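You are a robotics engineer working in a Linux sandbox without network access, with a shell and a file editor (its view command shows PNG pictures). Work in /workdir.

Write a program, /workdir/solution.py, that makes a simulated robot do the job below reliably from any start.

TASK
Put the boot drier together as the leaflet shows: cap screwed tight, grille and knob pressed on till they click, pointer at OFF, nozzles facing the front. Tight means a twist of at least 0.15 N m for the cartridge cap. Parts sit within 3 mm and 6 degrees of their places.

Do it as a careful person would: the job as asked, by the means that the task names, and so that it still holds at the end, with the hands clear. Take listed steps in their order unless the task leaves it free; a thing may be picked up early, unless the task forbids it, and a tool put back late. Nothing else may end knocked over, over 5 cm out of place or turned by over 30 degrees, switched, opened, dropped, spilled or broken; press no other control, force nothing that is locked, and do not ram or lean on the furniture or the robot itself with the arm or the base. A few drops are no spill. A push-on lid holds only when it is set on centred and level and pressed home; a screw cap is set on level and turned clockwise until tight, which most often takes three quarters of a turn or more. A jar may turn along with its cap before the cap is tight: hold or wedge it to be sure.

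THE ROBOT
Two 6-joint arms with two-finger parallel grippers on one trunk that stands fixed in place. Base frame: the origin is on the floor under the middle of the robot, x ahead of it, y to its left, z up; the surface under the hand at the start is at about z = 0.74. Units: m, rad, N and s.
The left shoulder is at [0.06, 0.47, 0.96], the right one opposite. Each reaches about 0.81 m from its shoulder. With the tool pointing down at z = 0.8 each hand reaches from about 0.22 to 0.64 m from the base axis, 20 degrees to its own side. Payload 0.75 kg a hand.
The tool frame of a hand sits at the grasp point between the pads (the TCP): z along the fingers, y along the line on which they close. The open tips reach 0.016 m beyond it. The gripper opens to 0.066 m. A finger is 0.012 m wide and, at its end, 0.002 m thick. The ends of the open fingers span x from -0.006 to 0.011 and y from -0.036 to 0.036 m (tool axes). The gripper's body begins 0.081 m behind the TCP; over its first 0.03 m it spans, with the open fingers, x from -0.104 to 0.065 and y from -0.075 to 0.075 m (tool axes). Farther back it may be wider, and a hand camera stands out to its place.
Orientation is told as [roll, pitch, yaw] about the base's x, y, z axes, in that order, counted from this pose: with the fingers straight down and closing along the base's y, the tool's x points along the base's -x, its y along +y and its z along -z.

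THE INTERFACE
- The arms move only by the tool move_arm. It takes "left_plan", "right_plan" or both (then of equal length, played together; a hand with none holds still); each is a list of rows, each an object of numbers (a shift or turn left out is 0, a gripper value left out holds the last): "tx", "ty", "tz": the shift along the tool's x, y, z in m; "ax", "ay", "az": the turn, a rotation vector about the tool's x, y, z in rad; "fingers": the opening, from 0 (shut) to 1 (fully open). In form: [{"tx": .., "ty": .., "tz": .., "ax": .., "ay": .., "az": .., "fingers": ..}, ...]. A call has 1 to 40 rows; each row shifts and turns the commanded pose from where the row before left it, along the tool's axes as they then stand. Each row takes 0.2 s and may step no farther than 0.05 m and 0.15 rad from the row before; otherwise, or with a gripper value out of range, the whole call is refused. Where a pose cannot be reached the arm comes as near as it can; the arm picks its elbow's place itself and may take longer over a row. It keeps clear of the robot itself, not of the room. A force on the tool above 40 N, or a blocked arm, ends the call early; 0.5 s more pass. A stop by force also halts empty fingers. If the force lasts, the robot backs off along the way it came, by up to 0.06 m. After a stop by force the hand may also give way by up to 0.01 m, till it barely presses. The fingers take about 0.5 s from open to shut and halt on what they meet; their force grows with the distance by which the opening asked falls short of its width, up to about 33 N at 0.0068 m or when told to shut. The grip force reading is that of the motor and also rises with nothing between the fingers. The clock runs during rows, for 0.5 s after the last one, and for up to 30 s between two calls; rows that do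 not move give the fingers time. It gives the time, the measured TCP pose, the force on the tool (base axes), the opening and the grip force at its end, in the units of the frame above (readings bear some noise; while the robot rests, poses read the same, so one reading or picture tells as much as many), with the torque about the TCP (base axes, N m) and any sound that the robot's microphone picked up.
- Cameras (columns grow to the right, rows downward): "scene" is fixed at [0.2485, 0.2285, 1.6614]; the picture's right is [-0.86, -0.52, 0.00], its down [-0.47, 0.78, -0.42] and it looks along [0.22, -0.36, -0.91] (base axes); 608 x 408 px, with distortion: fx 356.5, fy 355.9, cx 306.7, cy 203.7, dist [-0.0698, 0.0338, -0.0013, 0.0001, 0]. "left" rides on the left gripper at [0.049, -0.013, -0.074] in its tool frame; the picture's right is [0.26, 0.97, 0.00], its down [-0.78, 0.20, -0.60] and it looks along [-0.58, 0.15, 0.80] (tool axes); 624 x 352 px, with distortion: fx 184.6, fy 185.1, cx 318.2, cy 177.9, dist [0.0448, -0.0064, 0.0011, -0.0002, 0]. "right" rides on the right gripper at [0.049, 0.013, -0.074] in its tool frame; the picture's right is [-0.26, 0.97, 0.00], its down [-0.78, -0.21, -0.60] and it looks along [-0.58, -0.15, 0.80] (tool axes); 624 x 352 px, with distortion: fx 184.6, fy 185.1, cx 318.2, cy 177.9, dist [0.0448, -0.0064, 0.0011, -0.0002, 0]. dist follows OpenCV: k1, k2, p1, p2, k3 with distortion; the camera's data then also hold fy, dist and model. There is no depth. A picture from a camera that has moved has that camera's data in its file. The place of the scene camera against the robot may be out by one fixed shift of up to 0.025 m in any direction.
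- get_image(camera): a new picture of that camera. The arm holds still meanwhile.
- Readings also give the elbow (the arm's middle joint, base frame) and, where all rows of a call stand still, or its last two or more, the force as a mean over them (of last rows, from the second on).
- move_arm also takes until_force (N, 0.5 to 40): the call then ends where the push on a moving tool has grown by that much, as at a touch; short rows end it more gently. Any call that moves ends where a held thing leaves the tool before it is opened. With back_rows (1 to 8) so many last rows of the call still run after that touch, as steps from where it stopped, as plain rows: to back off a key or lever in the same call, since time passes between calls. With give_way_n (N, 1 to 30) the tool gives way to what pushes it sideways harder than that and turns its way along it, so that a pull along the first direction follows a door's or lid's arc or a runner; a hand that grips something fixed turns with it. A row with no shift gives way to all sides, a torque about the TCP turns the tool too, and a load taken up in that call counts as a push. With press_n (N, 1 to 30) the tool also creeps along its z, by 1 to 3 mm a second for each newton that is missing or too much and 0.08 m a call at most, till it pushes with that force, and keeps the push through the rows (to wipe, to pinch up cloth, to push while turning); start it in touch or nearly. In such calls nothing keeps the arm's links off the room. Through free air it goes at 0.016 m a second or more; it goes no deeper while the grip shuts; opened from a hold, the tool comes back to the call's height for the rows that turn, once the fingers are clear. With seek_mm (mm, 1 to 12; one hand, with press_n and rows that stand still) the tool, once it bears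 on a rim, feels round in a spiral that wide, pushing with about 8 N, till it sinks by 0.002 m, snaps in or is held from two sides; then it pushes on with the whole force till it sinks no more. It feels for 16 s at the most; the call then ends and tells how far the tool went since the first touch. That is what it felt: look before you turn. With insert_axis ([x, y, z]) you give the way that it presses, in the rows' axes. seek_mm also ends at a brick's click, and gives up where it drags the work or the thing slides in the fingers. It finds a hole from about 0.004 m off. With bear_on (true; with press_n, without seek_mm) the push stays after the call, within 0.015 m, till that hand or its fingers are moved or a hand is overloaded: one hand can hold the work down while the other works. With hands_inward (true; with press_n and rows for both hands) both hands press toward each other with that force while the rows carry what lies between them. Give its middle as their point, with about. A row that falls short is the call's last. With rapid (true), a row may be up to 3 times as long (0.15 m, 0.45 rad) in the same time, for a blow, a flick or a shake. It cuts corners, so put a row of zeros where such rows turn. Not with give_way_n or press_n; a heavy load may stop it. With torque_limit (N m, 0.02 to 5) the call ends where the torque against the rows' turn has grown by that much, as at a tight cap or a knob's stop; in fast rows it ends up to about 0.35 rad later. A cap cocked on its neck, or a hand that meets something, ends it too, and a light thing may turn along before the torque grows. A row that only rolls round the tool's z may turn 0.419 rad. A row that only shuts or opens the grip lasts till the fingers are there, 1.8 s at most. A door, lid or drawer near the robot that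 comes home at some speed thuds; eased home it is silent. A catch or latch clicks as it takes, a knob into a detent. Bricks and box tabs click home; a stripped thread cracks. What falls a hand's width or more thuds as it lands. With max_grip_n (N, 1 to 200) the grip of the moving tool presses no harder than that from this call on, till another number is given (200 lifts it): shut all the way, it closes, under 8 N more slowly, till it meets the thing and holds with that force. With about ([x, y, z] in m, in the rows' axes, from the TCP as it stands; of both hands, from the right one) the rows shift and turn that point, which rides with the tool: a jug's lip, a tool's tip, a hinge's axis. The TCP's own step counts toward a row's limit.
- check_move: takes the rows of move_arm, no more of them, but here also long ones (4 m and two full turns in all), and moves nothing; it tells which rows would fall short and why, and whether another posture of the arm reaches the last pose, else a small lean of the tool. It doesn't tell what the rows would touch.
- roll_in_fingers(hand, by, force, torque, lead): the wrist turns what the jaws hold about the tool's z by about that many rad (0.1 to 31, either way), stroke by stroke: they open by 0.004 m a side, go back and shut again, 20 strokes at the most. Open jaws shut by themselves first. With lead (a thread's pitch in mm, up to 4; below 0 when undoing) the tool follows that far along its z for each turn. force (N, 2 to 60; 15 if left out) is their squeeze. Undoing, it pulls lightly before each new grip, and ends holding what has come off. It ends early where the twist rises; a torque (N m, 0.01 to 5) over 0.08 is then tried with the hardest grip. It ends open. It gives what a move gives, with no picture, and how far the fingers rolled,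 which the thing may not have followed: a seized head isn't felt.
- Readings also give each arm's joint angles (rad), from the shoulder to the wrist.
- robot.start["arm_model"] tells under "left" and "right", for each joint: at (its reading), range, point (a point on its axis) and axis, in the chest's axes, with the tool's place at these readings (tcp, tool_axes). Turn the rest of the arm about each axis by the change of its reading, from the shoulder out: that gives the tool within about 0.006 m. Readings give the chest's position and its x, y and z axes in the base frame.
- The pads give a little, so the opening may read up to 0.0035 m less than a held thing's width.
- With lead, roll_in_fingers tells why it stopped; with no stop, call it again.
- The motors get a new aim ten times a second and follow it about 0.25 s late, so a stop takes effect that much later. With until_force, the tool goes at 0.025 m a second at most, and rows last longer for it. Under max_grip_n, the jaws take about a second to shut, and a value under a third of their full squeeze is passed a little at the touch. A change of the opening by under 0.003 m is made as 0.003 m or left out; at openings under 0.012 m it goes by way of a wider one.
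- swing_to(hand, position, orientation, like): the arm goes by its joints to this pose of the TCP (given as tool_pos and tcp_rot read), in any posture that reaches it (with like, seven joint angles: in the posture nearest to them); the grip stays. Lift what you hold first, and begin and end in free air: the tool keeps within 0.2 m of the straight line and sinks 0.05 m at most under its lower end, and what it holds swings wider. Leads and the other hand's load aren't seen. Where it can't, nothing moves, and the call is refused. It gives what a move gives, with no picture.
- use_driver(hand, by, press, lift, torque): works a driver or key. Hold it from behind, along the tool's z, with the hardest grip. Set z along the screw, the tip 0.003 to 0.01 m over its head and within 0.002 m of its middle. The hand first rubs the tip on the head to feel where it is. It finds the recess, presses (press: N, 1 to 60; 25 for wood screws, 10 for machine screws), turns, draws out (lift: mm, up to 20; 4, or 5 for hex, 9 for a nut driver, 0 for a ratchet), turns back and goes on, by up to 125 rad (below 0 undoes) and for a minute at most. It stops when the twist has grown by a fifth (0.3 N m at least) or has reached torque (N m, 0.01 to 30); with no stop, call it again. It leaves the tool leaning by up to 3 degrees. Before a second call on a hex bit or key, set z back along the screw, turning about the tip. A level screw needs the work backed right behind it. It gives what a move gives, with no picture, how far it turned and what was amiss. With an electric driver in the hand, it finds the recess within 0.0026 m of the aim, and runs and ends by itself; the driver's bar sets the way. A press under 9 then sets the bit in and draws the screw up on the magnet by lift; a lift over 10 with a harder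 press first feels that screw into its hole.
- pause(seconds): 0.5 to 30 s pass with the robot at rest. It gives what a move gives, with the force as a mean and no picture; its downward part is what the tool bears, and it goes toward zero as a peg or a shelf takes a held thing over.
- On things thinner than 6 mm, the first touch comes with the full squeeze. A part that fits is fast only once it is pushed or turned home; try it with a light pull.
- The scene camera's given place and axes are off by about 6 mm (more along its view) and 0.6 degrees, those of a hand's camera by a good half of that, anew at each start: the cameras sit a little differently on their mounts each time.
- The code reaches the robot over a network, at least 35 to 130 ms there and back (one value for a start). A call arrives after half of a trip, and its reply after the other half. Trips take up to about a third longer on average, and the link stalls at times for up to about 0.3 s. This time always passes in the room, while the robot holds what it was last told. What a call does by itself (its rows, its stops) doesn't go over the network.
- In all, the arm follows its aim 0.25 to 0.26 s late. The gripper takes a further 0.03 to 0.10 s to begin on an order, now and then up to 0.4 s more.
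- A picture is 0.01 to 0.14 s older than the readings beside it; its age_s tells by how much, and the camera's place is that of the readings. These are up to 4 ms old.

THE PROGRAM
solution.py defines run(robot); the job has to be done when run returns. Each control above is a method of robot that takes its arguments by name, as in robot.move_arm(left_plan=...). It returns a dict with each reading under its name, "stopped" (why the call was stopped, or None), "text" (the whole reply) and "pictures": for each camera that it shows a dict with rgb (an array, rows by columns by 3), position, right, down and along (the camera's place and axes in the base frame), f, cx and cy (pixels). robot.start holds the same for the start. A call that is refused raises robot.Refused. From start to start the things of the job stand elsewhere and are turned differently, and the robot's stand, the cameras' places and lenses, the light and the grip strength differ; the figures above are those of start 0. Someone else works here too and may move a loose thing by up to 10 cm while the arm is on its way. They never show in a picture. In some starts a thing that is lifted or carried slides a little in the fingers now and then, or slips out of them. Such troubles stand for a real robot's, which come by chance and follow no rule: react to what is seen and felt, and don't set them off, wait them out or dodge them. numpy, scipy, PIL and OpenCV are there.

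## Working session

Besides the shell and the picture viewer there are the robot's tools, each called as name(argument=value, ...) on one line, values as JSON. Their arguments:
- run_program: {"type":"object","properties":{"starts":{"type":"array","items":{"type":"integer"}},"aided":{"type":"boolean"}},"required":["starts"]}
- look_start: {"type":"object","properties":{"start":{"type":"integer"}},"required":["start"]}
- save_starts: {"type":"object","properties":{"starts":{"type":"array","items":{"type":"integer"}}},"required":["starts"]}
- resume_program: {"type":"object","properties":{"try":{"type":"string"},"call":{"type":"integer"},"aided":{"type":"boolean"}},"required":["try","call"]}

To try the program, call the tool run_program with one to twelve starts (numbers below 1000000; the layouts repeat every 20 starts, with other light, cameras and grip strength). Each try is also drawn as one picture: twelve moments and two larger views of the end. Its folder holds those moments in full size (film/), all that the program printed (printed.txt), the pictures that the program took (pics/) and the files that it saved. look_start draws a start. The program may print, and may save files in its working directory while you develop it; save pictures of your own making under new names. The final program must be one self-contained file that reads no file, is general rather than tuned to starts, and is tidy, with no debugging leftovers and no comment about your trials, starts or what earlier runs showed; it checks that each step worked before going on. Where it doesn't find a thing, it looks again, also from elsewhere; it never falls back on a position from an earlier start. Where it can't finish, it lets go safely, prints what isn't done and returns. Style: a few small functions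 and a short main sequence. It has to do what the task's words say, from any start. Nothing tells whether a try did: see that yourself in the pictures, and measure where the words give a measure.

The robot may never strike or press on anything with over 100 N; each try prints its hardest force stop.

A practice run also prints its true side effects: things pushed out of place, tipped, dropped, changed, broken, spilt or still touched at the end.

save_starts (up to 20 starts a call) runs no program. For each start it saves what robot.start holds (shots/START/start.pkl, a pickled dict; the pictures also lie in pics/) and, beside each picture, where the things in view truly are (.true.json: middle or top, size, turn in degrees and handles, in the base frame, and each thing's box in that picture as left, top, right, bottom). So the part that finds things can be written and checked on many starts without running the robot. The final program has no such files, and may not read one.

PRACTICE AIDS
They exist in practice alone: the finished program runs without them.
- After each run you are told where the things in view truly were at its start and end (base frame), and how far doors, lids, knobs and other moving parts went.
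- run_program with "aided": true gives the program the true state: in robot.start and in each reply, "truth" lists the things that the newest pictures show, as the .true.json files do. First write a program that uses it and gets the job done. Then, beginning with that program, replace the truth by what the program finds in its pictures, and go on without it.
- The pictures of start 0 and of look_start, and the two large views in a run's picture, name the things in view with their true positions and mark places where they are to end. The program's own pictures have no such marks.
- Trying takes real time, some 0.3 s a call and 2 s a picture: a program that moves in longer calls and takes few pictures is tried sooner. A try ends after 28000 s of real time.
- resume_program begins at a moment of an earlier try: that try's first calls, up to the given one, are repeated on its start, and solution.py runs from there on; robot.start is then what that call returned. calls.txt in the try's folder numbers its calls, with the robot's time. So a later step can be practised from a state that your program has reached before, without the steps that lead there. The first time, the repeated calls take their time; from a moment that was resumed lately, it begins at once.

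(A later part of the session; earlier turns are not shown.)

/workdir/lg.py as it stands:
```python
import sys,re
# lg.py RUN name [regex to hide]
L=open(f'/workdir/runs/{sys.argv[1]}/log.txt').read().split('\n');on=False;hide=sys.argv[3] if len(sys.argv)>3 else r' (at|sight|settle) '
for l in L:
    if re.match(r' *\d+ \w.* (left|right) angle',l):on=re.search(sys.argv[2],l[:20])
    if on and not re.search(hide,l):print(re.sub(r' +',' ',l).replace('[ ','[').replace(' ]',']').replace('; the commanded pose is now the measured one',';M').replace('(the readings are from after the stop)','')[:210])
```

run_program(starts=[80,82,93,94,95,96,97,89,86,84])

```text
start 80: the program ran to its end; ended at 799 s after 410 calls; force stops 0; side effects: none; picture: runs/023_start80/film.png
truly, at the start (base frame, m): boot drier base middle [0.446, -0.02, 0.775], turned -89.0 degrees; pleated air filter middle [0.321, 0.188, 0.75], turned -82.0 degrees; scent cartridge middle [0.594, 0.187, 0.765], turned -43.0 degrees; drip catcher middle [0.43, -0.224, 0.749], turned -165.0 degrees; air duct middle [0.399, 0.251, 0.819], turned -130.0 degrees; shoe nozzle middle [0.507, 0.172, 0.774], turned -148.0 degrees; air duct middle [0.556, -0.335, 0.819], turned -178.0 degrees; shoe nozzle middle [0.519, -0.211, 0.774], turned -92.0 degrees; duct brace middle [0.587, -0.105, 0.747], turned -94.0 degrees; filter grille middle [0.418, 0.17, 0.747], turned -90.0 degrees; cartridge cap middle [0.578, 0.133, 0.753], turned -90.0 degrees; timer knob middle [0.338, -0.263, 0.75], turned -142.0 degrees; green lace strap middle [0.345, 0.337, 0.757], turned -90.0 degrees; red polish tin middle [0.335, -0.415, 0.748], turned -90.0 degrees; white lace strap middle [0.385, 0.337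, 0.757], turned -90.0 degrees; suede brush middle [0.418, -0.415, 0.749], turned -90.0 degrees
truly, at the end (base frame, m): boot drier base middle [0.447, -0.021, 0.775], turned -89.0 degrees; pleated air filter middle [0.487, -0.021, 0.799], turned 91.0 degrees; drip catcher middle [0.408, -0.022, 0.802], turned -89.0 degrees; air duct middle [0.486, 0.06, 0.853], turned 91.0 degrees; shoe nozzle middle [0.484, 0.06, 0.947], turned -89.0 degrees; air duct middle [0.489, -0.1, 0.853], turned 91.0 degrees; shoe nozzle middle [0.487, -0.101, 0.947], turned -89.0 degrees; duct brace middle [0.488, -0.02, 0.906], turned -89.0 degrees; filter grille middle [0.487, -0.02, 0.808], turned 90.0 degrees; cartridge cap middle [0.406, 0.075, 0.814], turned 152.0 degrees; timer knob middle [0.405, -0.119, 0.811], turned -89.0 degrees; tongue of the washed left trainer middle [0.462, 0.452, 0.828], turned to -0.0 degrees (shut 0.0, open 50.0); red polish tin middle [0.335, -0.415, 0.748], turned -90.0 degrees; green lace strap middle [0.345, 0.337, 0.757], turned -90.0 degrees; white lace strap middle [0.385, 0.337, 0.757], turned -90.0 degrees; brown box left front ear middle [0.36, -0.517, 0.741], turned to -0.0 degrees (shut 90.0, open 0.0)
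truly, parts that move: tongue of the washed left trainer turns from 0 (shut) to 50 (open) degrees: -0 at the start, -0 to -0 on the way, -0 at the end; brown box left front ear turns from 90 (shut) to 0 (open) degrees: -0 at the start, -0 to -0 on the way, -0 at the end; brown box left back ear turns from 90 (shut) to 0 (open) degrees: 0 at the start, 0 to 0 on the way, 0 at the end
calls 407 real 809 s
The boot drier is put together.

start 82: the program ran to its end; ended at 817 s after 397 calls; force stops 0; side effects: none; picture: runs/023_start82/film.png
truly, at the start (base frame, m): boot drier base middle [0.362, -0.017, 0.775], turned -90.0 degrees; pleated air filter middle [0.501, 0.029, 0.75], turned -121.0 degrees; scent cartridge middle [0.489, 0.247, 0.765], turned 166.0 degrees; drip catcher middle [0.318, -0.225, 0.749], turned -92.0 degrees; air duct middle [0.509, 0.148, 0.819], turned -87.0 degrees; shoe nozzle middle [0.428, 0.176, 0.774], turned -116.0 degrees; air duct middle [0.478, -0.326, 0.819], turned 53.0 degrees; shoe nozzle middle [0.394, -0.248, 0.774], turned -75.0 degrees; duct brace middle [0.235, 0.035, 0.747], turned -93.0 degrees; filter grille middle [0.325, 0.205, 0.747], turned -99.0 degrees; cartridge cap middle [0.4, 0.243, 0.753], turned -90.0 degrees; timer knob middle [0.203, -0.23, 0.75], turned 74.0 degrees; leaflet middle [0.634, -0.035, 0.88], turned -90.0 degrees; red lace strap middle [0.325, 0.337, 0.757], turned -90.0 degrees; blue lace strap middle [0.365, 0.337, 0.757], turned -90.0 degrees; white lace strap middle [0.285, 0.337, 0.757], turned -90.0 degrees
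truly, at the end (base frame, m): boot drier base middle [0.362, -0.017, 0.775], turned -90.0 degrees; pleated air filter middle [0.403, -0.018, 0.799], turned -90.0 degrees; drip catcher middle [0.323, -0.017, 0.802], turned 90.0 degrees; air duct middle [0.402, 0.062, 0.853], turned -90.0 degrees; shoe nozzle middle [0.399, 0.062, 0.947], turned -90.0 degrees; air duct middle [0.403, -0.097, 0.853], turned 90.0 degrees; shoe nozzle middle [0.4, -0.097, 0.947], turned -90.0 degrees; duct brace middle [0.402, -0.017, 0.906], turned -90.0 degrees; filter grille middle [0.402, -0.017, 0.808], turned 90.0 degrees; cartridge cap middle [0.322, 0.079, 0.814], turned 126.0 degrees; timer knob middle [0.319, -0.115, 0.811], turned -91.0 degrees; tongue of the washed left trainer middle [0.362, 0.452, 0.828], turned to -0.0 degrees (shut 0.0, open 50.0); green lace strap middle [0.245, 0.337, 0.757], turned -90.0 degrees; white lace strap middle [0.285, 0.337, 0.757], turned -90.0 degrees; red polish tin middle [0.235, -0.415, 0.748], turned -90.0 degrees; washed left trainer middle [0.36, 0.454, 0.801], turned 90.0 degrees
truly, parts that move: tongue of the washed left trainer turns from 0 (shut) to 50 (open) degrees: -0 at the start, -0 to -0 on the way, -0 at the end; brown box left front ear turns from 90 (shut) to 0 (open) degrees: -0 at the start, -0 to -0 on the way, -0 at the end; brown box left side turns from 90 (shut) to 0 (open) degrees: 0 at the start, 0 to 0 on the way, 0 at the end; brown box left back ear turns from 90 (shut) to 0 (open) degrees: 0 at the start, 0 to 0 on the way, 0 at the end; brown box left lid wing turns from 90 (shut) to 0 (open) degrees: 0 at the start, 0 to 0 on the way, 0 at the end; brown box lid turns from 90 (shut) to 0 (open) degrees: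 -0 at the start, -0 to -0 on the way, -0 at the end
Trying again: the brace is no longer where it was
calls 394 real 798 s
The boot drier is put together.

start 93: the program ran to its end; ended at 783 s after 389 calls; force stops 2, the hardest at 40 N; side effects: none; picture: runs/023_start93/film.png
truly, at the start (base frame, m): boot drier base middle [0.426, -0.027, 0.775], turned -90.0 degrees; pleated air filter middle [0.284, 0.219, 0.75], turned -76.0 degrees; scent cartridge middle [0.559, 0.084, 0.765], turned -45.0 degrees; drip catcher middle [0.329, -0.317, 0.749], turned -179.0 degrees; air duct middle [0.652, 0.238, 0.819], turned -36.0 degrees; shoe nozzle middle [0.524, 0.169, 0.774], turned -129.0 degrees; air duct middle [0.615, -0.308, 0.819], turned -49.0 degrees; shoe nozzle middle [0.468, -0.226, 0.774], turned -95.0 degrees; duct brace middle [0.274, 0.017, 0.747], turned -83.0 degrees; filter grille middle [0.383, 0.178, 0.747], turned 179.0 degrees; cartridge cap middle [0.49, 0.247, 0.753], turned -175.0 degrees; timer knob middle [0.305, -0.181, 0.75], turned 164.0 degrees; leaflet middle [0.684, -0.035, 0.88], turned -90.0 degrees; white lace strap middle [0.335, 0.337, 0.757], turned -90.0 degrees; red lace strap middle [0.375, 0.337, 0.757], turned -90.0 degrees; green lace strap middle [0.295, 0.337, 0.757], turned -90.0 degrees
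truly, at the end (base frame, m): boot drier base middle [0.426, -0.026, 0.775], turned -91.0 degrees; pleated air filter middle [0.466, -0.027, 0.799], turned 89.0 degrees; drip catcher middle [0.387, -0.026, 0.802], turned -91.0 degrees; air duct middle [0.468, 0.054, 0.853], turned -90.0 degrees; shoe nozzle middle [0.465, 0.053, 0.947], turned -90.0 degrees; air duct middle [0.466, -0.107, 0.853], turned -91.0 degrees; shoe nozzle middle [0.463, -0.106, 0.947], turned -91.0 degrees; duct brace middle [0.466, -0.027, 0.906], turned -91.0 degrees; filter grille middle [0.466, -0.027, 0.808], turned 89.0 degrees; cartridge cap middle [0.387, 0.071, 0.814], turned 88.0 degrees; timer knob middle [0.382, -0.123, 0.811], turned -91.0 degrees; tongue of the washed left trainer middle [0.412, 0.452, 0.828], turned to -0.0 degrees (shut 0.0, open 50.0); green lace strap middle [0.295, 0.337, 0.757], turned -90.0 degrees; red polish tin middle [0.285, -0.415, 0.748], turned -90.0 degrees; white lace strap middle [0.335, 0.337, 0.757], turned -90.0 degrees; red lace strap middle [0.375, 0.337, 0.757], turned -90.0 degrees
truly, parts that move: tongue of the washed left trainer turns from 0 (shut) to 50 (open) degrees: -0 at the start, -0 to -0 on the way, -0 at the end; brown box left side turns from 90 (shut) to 0 (open) degrees: 0 at the start, 0 to 0 on the way, 0 at the end; brown box left front ear turns from 90 (shut) to 0 (open) degrees: -0 at the start, -0 to -0 on the way, -0 at the end; brown box left lid wing turns from 90 (shut) to 0 (open) degrees: 0 at the start, 0 to 0 on the way, 0 at the end; brown box left back ear turns from 90 (shut) to 0 (open) degrees: 0 at the start, 0 to 0 on the way, 0 at the end
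Trying again: the grille is no longer where it was
calls 386 real 782 s
The boot drier is put together.

start 94: the program ran to its end; ended at 826 s after 420 calls; force stops 0; side effects: none; picture: runs/023_start94/film.png
truly, at the start (base frame, m): boot drier base middle [0.392, -0.041, 0.775], turned -92.0 degrees; pleated air filter middle [0.226, 0.205, 0.75], turned -78.0 degrees; scent cartridge middle [0.462, 0.194, 0.765], turned 113.0 degrees; drip catcher middle [0.367, -0.267, 0.749], turned -85.0 degrees; air duct middle [0.571, 0.23, 0.819], turned -72.0 degrees; shoe nozzle middle [0.395, 0.172, 0.774], turned 36.0 degrees; air duct middle [0.473, -0.34, 0.819], turned 131.0 degrees; shoe nozzle middle [0.478, -0.225, 0.774], turned -64.0 degrees; duct brace middle [0.234, -0.025, 0.747], turned -82.0 degrees; filter grille middle [0.313, 0.182, 0.747], turned -82.0 degrees; cartridge cap middle [0.392, 0.245, 0.753], turned -88.0 degrees; timer knob middle [0.238, -0.243, 0.75], turned -144.0 degrees; suede brush middle [0.318, -0.415, 0.749], turned -90.0 degrees; spare laces middle [0.395, -0.415, 0.748], turned -90.0 degrees; red polish tin middle [0.235, -0.415, 0.748], turned -90.0 degrees; suede eraser middle [0.472, -0.415, 0.748], turned -90.0 degrees
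truly, at the end (base frame, m): boot drier base middle [0.391, -0.04, 0.775], turned -92.0 degrees; pleated air filter middle [0.431, -0.041, 0.799], turned 89.0 degrees; drip catcher middle [0.352, -0.038, 0.802], turned -92.0 degrees; air duct middle [0.434, 0.04, 0.853], turned -92.0 degrees; shoe nozzle middle [0.432, 0.04, 0.947], turned -92.0 degrees; air duct middle [0.429, -0.12, 0.853], turned -92.0 degrees; shoe nozzle middle [0.426, -0.12, 0.947], turned -92.0 degrees; duct brace middle [0.432, -0.04, 0.906], turned 88.0 degrees; filter grille middle [0.431, -0.041, 0.808], turned -91.0 degrees; cartridge cap middle [0.354, 0.058, 0.814], turned -59.0 degrees; timer knob middle [0.345, -0.135, 0.811], turned -93.0 degrees; tongue of the washed left trainer middle [0.362, 0.452, 0.828], turned to -0.0 degrees (shut 0.0, open 50.0); red polish tin middle [0.235, -0.415, 0.748], turned -90.0 degrees; green lace strap middle [0.245, 0.337, 0.757], turned -90.0 degrees; white lace strap middle [0.285, 0.337, 0.757], turned -90.0 degrees; suede brush middle [0.318, -0.415, 0.749], turned -90.0 degrees
truly, parts that move: tongue of the washed left trainer turns from 0 (shut) to 50 (open) degrees: -0 at the start, -0 to -0 on the way, -0 at the end; brown box left side turns from 90 (shut) to 0 (open) degrees: 0 at the start, 0 to 0 on the way, 0 at the end; brown box left back ear turns from 90 (shut) to 0 (open) degrees: 0 at the start, 0 to 0 on the way, 0 at the end
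Trying again: the brace is no longer where it was
Trying again: the hand doesn't get to the shoe nozzle
calls 417 real 883 s
The boot drier is put together.

start 95: the program ran to its end; ended at 596 s after 221 calls; force stops 0; side effects: bd grille on the floor; picture: runs/023_start95/film.png
truly, at the start (base frame, m): boot drier base middle [0.454, -0.07, 0.775], turned -87.0 degrees; pleated air filter middle [0.319, 0.089, 0.75], turned -76.0 degrees; scent cartridge middle [0.575, 0.159, 0.765], turned 96.0 degrees; drip catcher middle [0.518, -0.37, 0.749], turned 0.0 degrees; air duct middle [0.39, 0.196, 0.819], turned 173.0 degrees; shoe nozzle middle [0.495, 0.127, 0.774], turned -88.0 degrees; air duct middle [0.586, -0.191, 0.819], turned -107.0 degrees; shoe nozzle middle [0.538, -0.275, 0.774], turned -42.0 degrees; duct brace middle [0.321, -0.099, 0.747], turned -91.0 degrees; filter grille middle [0.418, 0.12, 0.747], turned -90.0 degrees; cartridge cap middle [0.489, 0.19, 0.753], turned -85.0 degrees; timer knob middle [0.311, -0.305, 0.75], turned -158.0 degrees; green lace strap middle [0.345, 0.287, 0.757], turned -90.0 degrees; white lace strap middle [0.385, 0.287, 0.757], turned -90.0 degrees; red lace strap middle [0.425, 0.287, 0.757], turned -90.0 degrees; blue lace strap middle [0.465, 0.287, 0.757], turned -90.0 degrees
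truly, at the end (base frame, m): boot drier base middle [0.454, -0.07, 0.775], turned -87.0 degrees; pleated air filter middle [0.494, -0.067, 0.799], turned -87.0 degrees; scent cartridge middle [0.575, 0.159, 0.765], turned 96.0 degrees; drip catcher middle [0.518, -0.37, 0.749], turned 0.0 degrees; air duct middle [0.39, 0.196, 0.819], turned 173.0 degrees; shoe nozzle middle [0.495, 0.127, 0.774], turned -88.0 degrees; air duct middle [0.411, -0.291, 0.82], turned 3.0 degrees; shoe nozzle middle [0.538, -0.275, 0.774], turned -42.0 degrees; duct brace middle [0.321, -0.099, 0.747], turned -91.0 degrees; filter grille middle [0.291, 0.275, 0.007], turned -148.0 degrees; cartridge cap middle [0.489, 0.19, 0.753], turned -85.0 degrees; timer knob middle [0.311, -0.305, 0.75], turned -158.0 degrees; tongue of the washed left trainer middle [0.462, 0.402, 0.828], turned to -0.0 degrees (shut 0.0, open 50.0); red polish tin middle [0.335, -0.465, 0.748], turned -90.0 degrees; green lace strap middle [0.345, 0.287, 0.757], turned -90.0 degrees; white lace strap middle [0.385, 0.287, 0.757], turned -90.0 degrees
truly, parts that move: tongue of the washed left trainer turns from 0 (shut) to 50 (open) degrees: -0 at the start, -0 to -0 on the way, -0 at the end; brown box left back ear turns from 90 (shut) to 0 (open) degrees: 0 at the start, 0 to 0 on the way, 0 at the end; brown box left lid wing turns from 90 (shut) to 0 (open) degrees: 0 at the start, 0 to 0 on the way, 0 at the end; brown box left side turns from 90 (shut) to 0 (open) degrees: 0 at the start, 0 to 0 on the way, 0 at the end; brown box left front ear turns from 90 (shut) to 0 (open) degrees: -0 at the start, -0 to -0 on the way, -0 at the end; brown box front wall turns from 90 (shut) to 0 (open) degrees: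 -0 at the start, -0 to -0 on the way, -0 at the end
Trying again: the grille is no longer where it was
Trying again: the grille is no longer where it was
Stopped: the grille is not to be found
calls 220 real 648 s
Not done: grille, cartridge, cap, drip catcher, knob, air duct, air duct, brace, shoe nozzle, shoe nozzle

start 96: the program ran to its end; ended at 730 s after 361 calls; force stops 0; side effects: none; picture: runs/023_start96/film.png
truly, at the start (base frame, m): boot drier base middle [0.358, -0.029, 0.775], turned -87.0 degrees; pleated air filter middle [0.22, 0.217, 0.75], turned -73.0 degrees; scent cartridge middle [0.294, 0.242, 0.765], turned -37.0 degrees; drip catcher middle [0.409, -0.318, 0.749], turned 16.0 degrees; air duct middle [0.491, 0.15, 0.819], turned 148.0 degrees; shoe nozzle middle [0.415, 0.164, 0.774], turned -113.0 degrees; air duct middle [0.501, -0.068, 0.819], turned 0.0 degrees; shoe nozzle middle [0.313, -0.231, 0.774], turned -74.0 degrees; duct brace middle [0.212, 0.015, 0.747], turned -90.0 degrees; filter grille middle [0.317, 0.16, 0.747], turned -84.0 degrees; cartridge cap middle [0.446, 0.243, 0.753], turned -89.0 degrees; timer knob middle [0.234, -0.259, 0.75], turned -163.0 degrees; red lace strap middle [0.325, 0.337, 0.757], turned -90.0 degrees; blue lace strap middle [0.365, 0.337, 0.757], turned -90.0 degrees; white lace strap middle [0.285, 0.337, 0.757], turned -90.0 degrees; yellow lace strap middle [0.405, 0.337, 0.757], turned -90.0 degrees
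truly, at the end (base frame, m): boot drier base middle [0.358, -0.029, 0.775], turned -87.0 degrees; pleated air filter middle [0.398, -0.027, 0.799], turned 93.0 degrees; drip catcher middle [0.318, -0.031, 0.802], turned 93.0 degrees; air duct middle [0.394, 0.053, 0.853], turned 94.0 degrees; shoe nozzle middle [0.39, 0.052, 0.947], turned -86.0 degrees; air duct middle [0.402, -0.107, 0.853], turned 93.0 degrees; shoe nozzle middle [0.4, -0.107, 0.947], turned -87.0 degrees; duct brace middle [0.397, -0.028, 0.906], turned 93.0 degrees; filter grille middle [0.398, -0.027, 0.808], turned 93.0 degrees; cartridge cap middle [0.313, 0.066, 0.814], turned 130.0 degrees; timer knob middle [0.32, -0.128, 0.811], turned -87.0 degrees; tongue of the washed left trainer middle [0.362, 0.452, 0.828], turned to -0.0 degrees (shut 0.0, open 50.0); green lace strap middle [0.245, 0.337, 0.757], turned -90.0 degrees; white lace strap middle [0.285, 0.337, 0.757], turned -90.0 degrees; red polish tin middle [0.235, -0.415, 0.748], turned -90.0 degrees; washed left trainer middle [0.36, 0.454, 0.801], turned 90.0 degrees
truly, parts that move: tongue of the washed left trainer turns from 0 (shut) to 50 (open) degrees: -0 at the start, -0 to -0 on the way, -0 at the end; brown box left back ear turns from 90 (shut) to 0 (open) degrees: 0 at the start, 0 to 0 on the way, 0 at the end; brown box left front ear turns from 90 (shut) to 0 (open) degrees: -0 at the start, -0 to -0 on the way, -0 at the end
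calls 358 real 774 s
The boot drier is put together.

start 97: the program ran to its end; ended at 751 s after 375 calls; force stops 0; side effects: none; picture: runs/023_start97/film.png
truly, at the start (base frame, m): boot drier base middle [0.455, -0.024, 0.775], turned -92.0 degrees; pleated air filter middle [0.356, 0.255, 0.75], turned 6.0 degrees; scent cartridge middle [0.569, 0.075, 0.765], turned -99.0 degrees; drip catcher middle [0.364, -0.329, 0.749], turned -178.0 degrees; air duct middle [0.695, 0.258, 0.819], turned -46.0 degrees; shoe nozzle middle [0.518, 0.164, 0.774], turned -120.0 degrees; air duct middle [0.559, -0.319, 0.819], turned -130.0 degrees; shoe nozzle middle [0.52, -0.21, 0.774], turned -79.0 degrees; duct brace middle [0.306, -0.074, 0.747], turned -87.0 degrees; filter grille middle [0.413, 0.169, 0.747], turned -88.0 degrees; cartridge cap middle [0.589, 0.211, 0.753], turned -84.0 degrees; timer knob middle [0.428, -0.248, 0.75], turned -17.0 degrees; suede brush middle [0.418, -0.415, 0.749], turned -90.0 degrees; green lace strap middle [0.345, 0.337, 0.757], turned -90.0 degrees; white lace strap middle [0.385, 0.337, 0.757], turned -90.0 degrees; spare laces middle [0.495, -0.415, 0.748], turned -90.0 degrees
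truly, at the end (base frame, m): boot drier base middle [0.455, -0.023, 0.775], turned -91.0 degrees; pleated air filter middle [0.495, -0.025, 0.799], turned 88.0 degrees; drip catcher middle [0.416, -0.022, 0.802], turned 89.0 degrees; air duct middle [0.497, 0.056, 0.853], turned -91.0 degrees; shoe nozzle middle [0.494, 0.056, 0.947], turned -91.0 degrees; air duct middle [0.494, -0.104, 0.853], turned -92.0 degrees; shoe nozzle middle [0.49, -0.104, 0.947], turned -92.0 degrees; duct brace middle [0.495, -0.024, 0.906], turned 89.0 degrees; filter grille middle [0.495, -0.024, 0.808], turned -92.0 degrees; cartridge cap middle [0.417, 0.074, 0.814], turned 39.0 degrees; timer knob middle [0.409, -0.12, 0.811], turned -95.0 degrees; tongue of the washed left trainer middle [0.462, 0.452, 0.828], turned to -0.0 degrees (shut 0.0, open 50.0); red polish tin middle [0.335, -0.415, 0.748], turned -90.0 degrees; green lace strap middle [0.345, 0.337, 0.757], turned -90.0 degrees; white lace strap middle [0.385, 0.337, 0.757], turned -90.0 degrees; brown box left front ear middle [0.36, -0.517, 0.741], turned to -0.0 degrees (shut 90.0, open 0.0)
truly, parts that move: tongue of the washed left trainer turns from 0 (shut) to 50 (open) degrees: -0 at the start, -0 to -0 on the way, -0 at the end; brown box left front ear turns from 90 (shut) to 0 (open) degrees: -0 at the start, -0 to -0 on the way, -0 at the end; brown box left back ear turns from 90 (shut) to 0 (open) degrees: 0 at the start, 0 to 0 on the way, 0 at the end
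Trying again: the right hand stopped: there is no clear way
calls 372 real 808 s
The boot drier is put together.

start 89: the program ran to its end; ended at 739 s after 385 calls; force stops 0; side effects: none; picture: runs/023_start89/film.png
truly, at the start (base frame, m): boot drier base middle [0.462, 0.07, 0.775], turned -91.0 degrees; pleated air filter middle [0.336, 0.29, 0.75], turned -90.0 degrees; scent cartridge middle [0.588, 0.16, 0.765], turned -48.0 degrees; drip catcher middle [0.4, -0.22, 0.749], turned -16.0 degrees; air duct middle [0.596, 0.028, 0.819], turned 120.0 degrees; shoe nozzle middle [0.511, 0.272, 0.774], turned -130.0 degrees; air duct middle [0.562, -0.243, 0.819], turned -3.0 degrees; shoe nozzle middle [0.516, -0.115, 0.774], turned -51.0 degrees; duct brace middle [0.326, 0.04, 0.747], turned -84.0 degrees; filter grille middle [0.404, 0.279, 0.747], turned -96.0 degrees; cartridge cap middle [0.5, 0.343, 0.753], turned -90.0 degrees; timer knob middle [0.431, -0.127, 0.75], turned -43.0 degrees; red polish tin middle [0.335, -0.315, 0.748], turned -90.0 degrees; suede brush middle [0.418, -0.315, 0.749], turned -90.0 degrees; spare laces middle [0.495, -0.315, 0.748], turned -90.0 degrees; brown box left front ear middle [0.36, -0.417, 0.741], turned to -0.0 degrees (shut 90.0, open 0.0)
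truly, at the end (base frame, m): boot drier base middle [0.462, 0.07, 0.775], turned -91.0 degrees; pleated air filter middle [0.502, 0.07, 0.799], turned 89.0 degrees; drip catcher middle [0.422, 0.071, 0.802], turned 89.0 degrees; air duct middle [0.503, 0.15, 0.853], turned 89.0 degrees; shoe nozzle middle [0.5, 0.15, 0.947], turned -91.0 degrees; air duct middle [0.501, -0.01, 0.853], turned -91.0 degrees; shoe nozzle middle [0.499, -0.009, 0.947], turned -91.0 degrees; duct brace middle [0.501, 0.07, 0.906], turned -90.0 degrees; filter grille middle [0.502, 0.07, 0.808], turned 89.0 degrees; cartridge cap middle [0.423, 0.168, 0.814], turned -171.0 degrees; timer knob middle [0.417, -0.026, 0.811], turned -93.0 degrees; green lace strap middle [0.345, 0.437, 0.757], turned -90.0 degrees; tongue of the washed left trainer middle [0.462, 0.552, 0.828], turned to -0.0 degrees (shut 0.0, open 50.0); white lace strap middle [0.385, 0.437, 0.757], turned -90.0 degrees; brown box left front ear middle [0.36, -0.417, 0.741], turned to -0.0 degrees (shut 90.0, open 0.0); red polish tin middle [0.335, -0.315, 0.748], turned -90.0 degrees
truly, parts that move: brown box left front ear turns from 90 (shut) to 0 (open) degrees: -0 at the start, -0 to -0 on the way, -0 at the end; tongue of the washed left trainer turns from 0 (shut) to 50 (open) degrees: -0 at the start, -0 to -0 on the way, -0 at the end; brown box inner wall turns from 90 (shut) to 0 (open) degrees: 0 at the start, 0 to 0 on the way, 0 at the end; brown box left back ear turns from 90 (shut) to 0 (open) degrees: 0 at the start, 0 to 0 on the way, 0 at the end
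calls 382 real 766 s
The boot drier is put together.

start 86: the program ran to its end; ended at 758 s after 384 calls; force stops 0; side effects: none; picture: runs/023_start86/film.png
truly, at the start (base frame, m): boot drier base middle [0.368, 0.021, 0.775], turned -88.0 degrees; pleated air filter middle [0.214, 0.171, 0.75], turned -77.0 degrees; scent cartridge middle [0.504, 0.062, 0.765], turned 41.0 degrees; drip catcher middle [0.339, -0.225, 0.749], turned -89.0 degrees; air duct middle [0.303, 0.299, 0.819], turned 75.0 degrees; shoe nozzle middle [0.466, 0.21, 0.774], turned 174.0 degrees; air duct middle [0.507, -0.099, 0.819], turned 77.0 degrees; shoe nozzle middle [0.425, -0.199, 0.774], turned 53.0 degrees; duct brace middle [0.214, -0.007, 0.747], turned -95.0 degrees; filter grille middle [0.325, 0.211, 0.747], turned -175.0 degrees; cartridge cap middle [0.379, 0.289, 0.753], turned 11.0 degrees; timer knob middle [0.264, -0.157, 0.75], turned 84.0 degrees; spare laces middle [0.395, -0.365, 0.748], turned -90.0 degrees; suede brush middle [0.318, -0.365, 0.749], turned -90.0 degrees; suede eraser middle [0.472, -0.365, 0.748], turned -90.0 degrees; red polish tin middle [0.235, -0.365, 0.748], turned -90.0 degrees
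truly, at the end (base frame, m): boot drier base middle [0.367, 0.021, 0.775], turned -88.0 degrees; pleated air filter middle [0.408, 0.023, 0.799], turned 92.0 degrees; drip catcher middle [0.327, 0.02, 0.802], turned -88.0 degrees; air duct middle [0.404, 0.103, 0.853], turned -87.0 degrees; shoe nozzle middle [0.401, 0.103, 0.947], turned -87.0 degrees; air duct middle [0.411, -0.057, 0.853], turned 93.0 degrees; shoe nozzle middle [0.409, -0.057, 0.947], turned -87.0 degrees; duct brace middle [0.408, 0.023, 0.906], turned -87.0 degrees; filter grille middle [0.407, 0.023, 0.808], turned -87.0 degrees; cartridge cap middle [0.323, 0.117, 0.814], turned 69.0 degrees; timer knob middle [0.328, -0.077, 0.811], turned -87.0 degrees; tongue of the washed left trainer middle [0.362, 0.502, 0.828], turned to -0.0 degrees (shut 0.0, open 50.0); green lace strap middle [0.245, 0.387, 0.757], turned -90.0 degrees; white lace strap middle [0.285, 0.387, 0.757], turned -90.0 degrees; red lace strap middle [0.325, 0.387, 0.757], turned -90.0 degrees; red polish tin middle [0.235, -0.365, 0.748], turned -90.0 degrees
truly, parts that move: tongue of the washed left trainer turns from 0 (shut) to 50 (open) degrees: -0 at the start, -0 to -0 on the way, -0 at the end; brown box left front ear turns from 90 (shut) to 0 (open) degrees: -0 at the start, -0 to -0 on the way, -0 at the end
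calls 381 real 788 s
The boot drier is put together.

start 84: the program ran to its end; ended at 760 s after 383 calls; force stops 0; side effects: none; picture: runs/023_start84/film.png
truly, at the start (base frame, m): boot drier base middle [0.415, 0.015, 0.775], turned -90.0 degrees; pleated air filter middle [0.552, 0.066, 0.75], turned 164.0 degrees; scent cartridge middle [0.289, 0.215, 0.765], turned -141.0 degrees; drip catcher middle [0.37, -0.236, 0.749], turned -71.0 degrees; air duct middle [0.549, 0.243, 0.819], turned -83.0 degrees; shoe nozzle middle [0.473, 0.215, 0.774], turned 166.0 degrees; air duct middle [0.518, -0.25, 0.819], turned 171.0 degrees; shoe nozzle middle [0.525, -0.167, 0.774], turned 148.0 degrees; duct brace middle [0.264, 0.034, 0.747], turned -86.0 degrees; filter grille middle [0.369, 0.253, 0.747], turned -100.0 degrees; cartridge cap middle [0.458, 0.295, 0.753], turned -92.0 degrees; timer knob middle [0.269, -0.192, 0.75], turned -173.0 degrees; leaflet middle [0.684, 0.015, 0.88], turned -90.0 degrees; red polish tin middle [0.285, -0.365, 0.748], turned -90.0 degrees; suede brush middle [0.368, -0.365, 0.749], turned -90.0 degrees; white lace strap middle [0.335, 0.387, 0.757], turned -90.0 degrees
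truly, at the end (base frame, m): boot drier base middle [0.415, 0.015, 0.775], turned -90.0 degrees; pleated air filter middle [0.455, 0.015, 0.799], turned 91.0 degrees; drip catcher middle [0.375, 0.014, 0.802], turned 90.0 degrees; air duct middle [0.455, 0.094, 0.853], turned -90.0 degrees; shoe nozzle middle [0.453, 0.095, 0.947], turned -90.0 degrees; air duct middle [0.455, -0.065, 0.853], turned -90.0 degrees; shoe nozzle middle [0.453, -0.065, 0.947], turned -90.0 degrees; duct brace middle [0.455, 0.015, 0.906], turned 90.0 degrees; filter grille middle [0.455, 0.015, 0.808], turned 91.0 degrees; cartridge cap middle [0.375, 0.112, 0.814], turned -170.0 degrees; timer knob middle [0.371, -0.082, 0.811], turned -90.0 degrees; green lace strap middle [0.295, 0.387, 0.757], turned -90.0 degrees; white lace strap middle [0.335, 0.387, 0.757], turned -90.0 degrees; red polish tin middle [0.285, -0.365, 0.748], turned -90.0 degrees; red lace strap middle [0.375, 0.387, 0.757], turned -90.0 degrees; brown box left front ear middle [0.311, -0.467, 0.741], turned to -0.0 degrees (shut 90.0, open 0.0)
truly, parts that move: tongue of the washed left trainer turns from 0 (shut) to 50 (open) degrees: -0 at the start, -0 to -0 on the way, -0 at the end; brown box left back ear turns from 90 (shut) to 0 (open) degrees: 0 at the start, 0 to 0 on the way, 0 at the end; brown box left front ear turns from 90 (shut) to 0 (open) degrees: -0 at the start, -0 to -0 on the way, -0 at the end
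calls 380 real 764 s
The boot drier is put together.
```

```bash
cd /workdir; python3 lg.py 023_start95 "gri|duct" "xxx" | cut -c1-170 | head -70
```

```text
 57 grille left angle 0 w 51 h 8 aside 8 ahead 0 lean -15 open 66 cost 0.7 to [-140. -200. 0. 45.]
 61 sight 0.84 431 [-0.6 0.7 1.1 0. -0. 0.] #7
 62 at 52 [0.6 1.6 2.1]
 63 sight 0.84 408 [0.2 -0.2 0.2 0. 0. 0.1] #8
 64 at 34 [-0.8 -0.3 -2.3]
 65 sight 0.82 464 [0. 0.1 -0.1 -0. 0. 0.1] #9
 66 at 16 [0.8 1.1 -0.6]
 67 sight 0.80 521 [0. 0.3 0.3 0. 0. -0.1] #10
 68 settle [-0.3 -0.8 1.2]
 68 at 0 [-0.2 -0.8 1.2]
 69 shut 50.3 of 51.0
 72 held 0.85 564 [-0.3 -0. -0.1 0.2 -0.1 0.] slid 0.85 564 [-0.3 -0. -0.1 0.3 -0.2 -0.] #11
 73 settle [-1. -1.2 -1.]
 74 lower 1.4 [-3.8, 5.8, 12.3]
 75 [move_arm] heard: thud
 77 sight 0.17 420 [0.4 17.5 0.2 0. -0. -4.] #12
 77 >>> Trying again: the grille is no longer where it was
 81 find grille 0.25 [-305.3 28.3 -0. -156.1]
 83 find grille 0.31 [338.3 19.7 0.1 -15.6]
 85 find grille 0.31 [338.3 19.7 0.1 -15.6]
 87 find grille 0.31 [338.3 19.7 0.1 -15.6]
 89 find grille 0.31 [338.3 19.7 0.1 -15.6]
 91 find grille 0.31 [338.3 19.7 0.1 -15.6]
 94 find grille 0.31 [338.3 19.7 0.1 -15.6]
 96 find grille 0.61 [162.1 149.8 0. 122.5]
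 96 air duct right angle 270 w 50 h 110 aside 0 ahead 0 lean 15 open 66 cost 0.3 to [220. -60. 0. -90.]
 99 sight 0.70 310 [0.1 -0.1 0.5 0.1 -0.1 -0.4] #13
100 at 52 [1.1 0.4 3.3]
101 sight 0.76 338 [-0.3 -0.1 0.4 -0. 0. 0.2] #14
102 at 34 [-2.5 2.1 4.2]
103 sight 0.74 382 [-0.1 0.3 -0.4 0.1 0. 0.] #15
104 at 16 [0.7 0.5 -0.3]
105 sight 0.68 449 [-0.2 -0.2 0.1 -0.1 -0.1 0.2] #16
106 settle [1.6 -1.5 -2.8]
107 settle [-0.9 0.2 -1.4]
107 at 0 [-0.9 0.2 -1.4]
108 shut 49.0 of 50.0
111 held 0.60 529 [0.3 0. 0. -0.2 0.2 -0.2] slid 0.60 530 [0.4 0. 0. -0.2 0.2 -0.2] #17
112 settle [-0.2 -0.8 0.1]
114 lower 0.9 [-5.2, -1.9, 10.2]
117 sight 0.84 320 [-0.1 -0.1 0.1 0. 0.1 0.1] #18
117 grille right angle 180 w 51 h 8 aside 8 ahead 0 lean -8 open 66 cost 0.7 to [0. 40.1 60.3 180.]
120 sight 0.10 413 [4.4 10.7 -0.1 0. -0. 3.3] #19
120 >>> Trying again: the grille is no longer where it was
124 find grille 0.28 [-251.8 252.1 -0.1 -143.9]
126 find grille 0.31 [391.2 10.7 0.1 -2.1]
129 find grille 0.31 [391.2 10.7 0.1 -2.1]
131 find grille 0.31 [391.2 10.7 0.1 -2.1]
133 find grille 0.31 [391.2 10.7 0.1 -2.1]
135 find grille 0.31 [391.2 10.7 0.1 -2.1]
138 find grille 0.31 [391.2 10.7 0.1 -2.1]
140 find grille 0.30 [391.2 10.7 0.1 -2.1]
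142 find grille 0.32 [320.2 242. 0. 95.9]
144 find grille 0.30 [327.9 241.8 -0.1 95.]
146 find grille 0.28 [229.6 -45.3 0.1 -135.]
148 find grille 0.28 [229.6 -45.3 0.1 -135.]
151 find grille 0.28 [229.6 -45.3 0.1 -135.]
153 find grille 0.28 [229.6 -45.3 0.1 -135.]
155 find grille 0.28 [229.6 -45.3 0.1 -135.]
157 find grille 0.24 [231.2 -43.4 -0. -135.4]
160 find grille 0.24 [231.2 -43.4 -0. -135.4]
162 find grille 0.24 [231.2 -43.4 -0. -135.4]
164 find grille 0.32 [227.4 -43.8 -0. -126.3]
166 find grille 0.32 [227.4 -43.8 -0. -126.3]
168 find grille 0.24 [390.2 18.3 0.2 176.8]
170 find grille 0.24 [390.2 18.3 0.2 176.8]
174 find grille 0.30 [-239.9 274.2 -0.1 83.1]
176 find grille 0.30 [391.6 11.1 0. -0.8]
179 find grille 0.30 [391.6 11.1 0. -0.8]
181 find grille 0.30 [391.6 11.1 0. -0.8]
```

View /workdir/runs/023_start95/film.png

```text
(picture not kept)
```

```bash
cd /workdir; grep -n -B5 -A5 "limit at" runs/023_start93/log.txt | cut -c1-150 | sed 's/  */ /g' | head -40; echo; grep -B12 -A3 "get to the" runs/023_start94/log.txt | cut -c1-150 | sed 's/  */ /g'; echo; grep -B6 -A4 "no clear" runs/023_start97/log.txt | cut -c1-150 | sed 's/  */ /g'; python3 lg.py 023_start97 knob " (at|sight|settle) "
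```

```text
105-138 drier 0.86 562 [-1. 0.2 0.9 0. 0.1 -0.2]
106-140 held 0.67 146 [-0.1 0.1 0.2 0.3 -0.2 -0.1] slid 0.69 144 [ 0.2 0.4 0.4 -1.5 1.7 0.1] #30
107-140 drier 0.89 555 [-0.9 0.2 1.4 0.1 0.2 -0.2]
108-141 settle [-0.9 -0.2 0.3]
109-142 settle [0.1 0.4 0.4]
110:143 [move_arm] stopped in row 5 (left hand): the force on the tool passed its limit at 40 N (the readings are from after the stop); the comm
111-143 dip [ 1.1 0.9 -4.3] [-5.1, 5.0, -4.3]
112-144 stroke 1.56 [-97. -40.8 94.3] [0.48, 0.37, 0.08] [3.5, -6.4, 5.8] 39.3
113-147 settle [2.2 1.6 7.2]
114-148 settle [1. 0.2 0. ]
115-150 stroke 3.13 [-98.5 -38.5 88.7] [0.27, -0.07, 0.08] [5.5, -7.2, 7.4] 39.3
--
150-198 settle [-0.8 0.9 0.3]
151-199 settle [ 1. -0.9 -1.6]
152-200 settle [ 2. -1.8 -1.8]
153-201 settle [-1.8 2. 1.2]
154-203 dip [-0.4 -0.5 -2.5] [-1.9, -3.6, 3.1]
155:204 [move_arm] the right tool went since the first touch: [0.0, 0.0004, -0.0007] / stopped in row 3 (right hand): the force on the tool pass
156-204 seek [-1.1 0.5 -5.9]
157-205 lower 0.5 [4.0, 7.7, 12.2]
158-208 drier 0.86 935 [ 1. 1.4 -0.5 -0.1 -0.3 -0.3]
159-208 after 0.77 302 [ 0.1 -0.5 0.6 -0. -0.1 0.1] other 0.73 377 [0.6 0.7 2.3 4.9 0.3 0. ] #38
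160-208 knob right angle 210 w 32 h 10 aside 0 ahead 0 lean -8 open 48 cost 0.1 to [ 97. -43.3 61. 0. ]

377 sight 0.76 224 [ 0.4 -0.2 0.5 -0.2 -0. -0.9] #87
378 at 52 [-1.6 1.6 -0.7]
379 sight 0.84 266 [-0.2 -0.2 0.6 -0. 0. -0.1] #88
380 at 34 [ 0.7 -0.4 -0.4]
381 sight 0.78 305 [ 0.1 0.2 0.1 0.1 -0. 0.2] #89
382 at 16 [-0.3 0.8 0.5]
383 sight 0.76 365 [ 0.1 -0.2 -0.2 -0. 0. -0.2] #90
384 settle [3.2 4.9 5.1]
385 settle [4.4 4.2 1.4]
386 settle [5.9 0.9 1.2]
387 settle [ 5.7 4.2 -2.6]
388 at 0 [ 6. 2.7 -1.8]
388 >>> Trying again: the hand doesn't get to the shoe nozzle
390 shoe nozzle right angle 270 w 50 h 12 aside 0 ahead 0 lean -15 open 66 cost 1.9 to [ 80. 40.1 172. 0. ]
393 sight 0.73 144 [ 0.6 -0.6 1.6 0.2 0. 0.1] #91
394 at 52 [ 0.4 -1.3 0.5]

330 settle [3.1 1.6 1. ]
331 settle [2.7 1.3 2.3]
332 settle [ 3.5 0.6 -0.6]
333 settle [ 3.1 0.9 -0.9]
334 at 0 [ 1.5 0.1 -0.1]
335 shut 48.7 of 49.5
336 >>> Trying again: the right hand stopped: there is no clear way
340 held 0.70 247 [-0.4 1. 0.2 0.5 -0.9 0.5] slid 0.49 336 [ 2.4 0.3 2.5 0.3 -8.6 1.1] #76
341 settle [-8. -1.6 1.9]
342 settle [-0.2 1.1 -0.5]
343 lower 2.9 [-7.1, -2.7, 14.6]
190 knob right angle 30 w 32 h 10 aside 0 ahead 0 lean 0 open 48 cost 0.0 to [97. -43.3 61. 0.]
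203 shut 30.0 of 31.5
206 held 0.84 158 [0.3 -0. -0. 0.2 0.5 -0.4] slid 0.84 159 [0.3 -0. -0. 0.2 0.7 -0.4] #40
206 drier 0.71 566 [-0.6 1.1 1. -0.4 -0.5 -0.2]
208 held 0.83 159 [-0.1 0. 0.1 -0.1 0.2 0.1] slid 0.83 159 [-0.1 0. 0.1 -0.1 0.3 -0.2] #41
208 drier 0.67 575 [0.1 1.1 0.6 -0.4 -0. 0.2]
210 dip [0.8 -0.7 -5.1] [1.0, 2.4, 3.1]
211 held 0.79 161 [-0.2 0. 0.7 -0.1 -0.3 0.5] slid 0.80 160 [-0.3 0. 0.9 -0.1 -0.3 0.5] #42
211 drier 0.65 570 [0.1 1.3 0.8 -0.3 -0.1 0.]
211 askew 0.3 [0.6 -1. 4.5 -0. -0.4 0.3]
212 press 12 [98.6 -41.2 84.5] [-1.1, -0.2, 14.8] False
213 [move_arm] heard: snap
213 press 18 [98.6 -41.6 83.] [-4.5, -2.2, 21.9] True
217 drier 0.80 719 [-0.1 1.2 0.5 -0.2 -0.4 0.]
217 after 0.87 113 [0.2 -0.8 0.1 0.1 0.3 -3.3] other 0.87 114 [0.1 -0.8 0. 0.1 0.7 -2.7] #43
```

```bash
cd /workdir; for r in runs/019* runs/020* runs/023*; do r=${r#runs/}; echo "== $r $(python3 lg.py $r knob ' (at|sight|settle|held|drier|shut|from) ' | grep -E 'askew|press|after|top' | sed -E 's/^ ?[0-9]+ +//; s/\[[^]]*\] \[[^]]*\] (True|False)/\1/; s/other.*//; s/after [0-9.]+ [0-9]+/after/' | tr '\n' '|' | cut -c1-260)"; done
```

```text
== 019_start61 after [0.3 -0.5 1.2 0.2 -0.1 -4.8] |after [0.4 -0.5 1. 0.3 0.1 -4.2] |>>> Trying again: the knob doesn't sit right for pressing|after [0.1 -0.7 0.5 0.1 -0. 1.] |
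== 019_start63 after [0.2 -0.7 0.7 0.3 -0.5 0.] |press 14 [-1.9 0.1 -3.8] [-4.2, -4.4, 18.1] snap|after [0.4 -0.8 0.8 0.1 -0.6 -0.5] |
== 019_start78 after [-0.4 -0.8 1.3 -0. -0. 3.9] |after [-0.2 -0.8 1. -0.2 -0.1 3.3] |press 14 [-1. -0.3 -6.3] [-4.9, -6.2, 17.5] snap|after [0. -0.9 0.4 -0.1 0.1 0.8] |
== 019_start79 after [0.3 -1.1 0.8 -0.2 -0.5 -0.7] |press 14 [-1.3 1.1 -4.1] [-1.6, -1.2, 18.1] |press 22 [-1.4 1.5 -4.1] [-1.6, 0.2, 26.0] |press 30 [-1.3 1.8 -4.2] [-2.2, -2.5, 33.6] |press 30 [-1.3 2. -4.4] [-4.3, -2.1, 33.9] |after [0.2 -0.9 0.8 -0.1 -0.4 -9.2] |after [0
== 020_start64 askew -0.1 [0.2 0. 1.6 0.4 0.8 -0.1]|press 12 False|press 18 False|on top right angle 30 w 0 h 28 aside 0 ahead 0 lean 0 open 0|after [-0. -1. 0.1 0.1 0.1 2.3] |press 14 False|press 22 True|after [0.3 -0.6 0.4 0.1 0.3 1.7] |
== 020_start65 askew -0.1 [-0. -0.3 1. 0.6 0.1 -0.1]|press 12 True|after [0.5 -0.8 -0. 0.1 -0.3 -0.3] |
== 020_start66 askew -0.3 [0.7 -0.4 3.3 -0.3 -0.1 -0.3]|press 12 True|after [0.2 -0.5 -0.1 0.4 -0. 0.5] |
== 020_start67 askew -0.5 [0.8 -0.9 1. -2. -6.6 -0.6]|press 12 True|after [0.3 -0.9 0.2 -0.1 -0.2 -1.] |
== 020_start68 askew -5.0 [1.3 -1.5 5.2 -15.2 -14.2 -6.9]|askew 0.2 [1.3 -1.4 5.7 -16.5 -13. -1.7]|press 12 False|press 18 False|on top right angle 30 w 0 h 28 aside 0 ahead 0 lean 0 open 0|after [-0.2 -0.4 -0.3 0.1 0.1 -5.4] |after [0. -0.4 -0.1 -0.1 0.2 -4.8] |>>> Trying a
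== 020_start69 
== 020_start70 askew 0.4 [-1.1 0.8 4.6 0.3 -0.4 0.4]|press 12 False|press 18 False|on top right angle 45 w 0 h 28 aside 0 ahead 0 lean 0 open 0|after [0.2 -1.5 -0.2 0.1 0.1 1.2] |press 14 False|press 22 False|press 30 True|after [0. -0.9 0.1 -0.1 -0. 0.5] |
== 020_start71 askew -0.1 [0.5 -0.8 5. -0. -0.2 -0.1]|press 12 False|press 18 False|on top right angle 45 w 0 h 28 aside 0 ahead 0 lean 0 open 0|after [-0.6 -0.6 -0.3 -0. -0.2 0.9] |press 14 True|after [-0.1 -0.7 0.2 -0.3 -0. 1.1] |
== 023_start80 askew 0.1 [0.2 -0.3 1.3 0.5 0.3 0.1]|press 12 False|press 18 True|after [0.3 -0.9 0.2 -0.1 -0.6 -0.7] |
== 023_start82 askew -0.5 [0.1 -0.1 0.3 0. 0.7 -0.5]|press 12 False|press 18 False|on top right angle 30 w 0 h 28 aside 0 ahead 0 lean 0 open 0|after [0.3 -0.9 0.2 -0. 0.4 0.4] |press 14 True|after [0.4 -0.7 0.7 -0. 0.5 0.] |
== 023_start84 askew -0.2 [0.2 -0. 3.5 -0.2 -0.1 -0.2]|press 12 False|press 18 False|on top right angle 30 w 0 h 28 aside 0 ahead 0 lean 0 open 0|after [-0.6 -0.7 0.1 0.1 -0.1 0.9] |press 14 False|press 22 True|after [-0.3 -1. 0.2 0. -0.1 0.2] |
== 023_start86 askew 0.0 [0.3 -0.1 0.4 -0.2 0.2 0.]|after [0.4 -0.4 0.6 0.3 -0.2 0.3] |
== 023_start89 askew -0.9 [0.1 -1.4 2.2 -0.2 -0.3 -0.9]|press 12 False|press 18 False|on top right angle 105 w 0 h 28 aside 0 ahead 0 lean 8 open 0|after [0.5 -1.5 0.1 0.2 -0. -2.1] |press 14 False|press 22 True|after [0.3 -1.3 0.5 0.2 -0. -0.3] |
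== 023_start93 askew 0.1 [0.8 -0.9 5. 0. -0. 0.1]|press 12 False|press 18 False|on top right angle 30 w 0 h 28 aside 0 ahead 0 lean 0 open 0|after [0.5 -0.7 0.2 0.1 0.2 -0.] |press 14 False|press 22 True|after [0.6 -0.8 0.4 -0. 0.4 0.3] |
== 023_start94 askew -0.2 [0.4 -0.7 0.4 0.3 -0.1 -0.2]|press 12 False|press 18 False|on top right angle 45 w 0 h 28 aside 0 ahead 0 lean 0 open 0|after [0.1 -1. -0. 0. 0.1 -0.8] |press 14 True|after [0.1 -0.9 0.2 -0.1 0.2 -0.8] |
== 023_start95 
== 023_start96 askew 0.5 [0.5 -0.6 -0.5 0.5 -0.3 0.5]|after [0.2 -0.8 0.3 -0.3 -0.4 0.1] |
== 023_start97 askew 0.3 [0.6 -1. 4.5 -0. -0.4 0.3]|press 12 False|press 18 True|after [0.2 -0.8 0.1 0.1 0.3 -3.3] |
```

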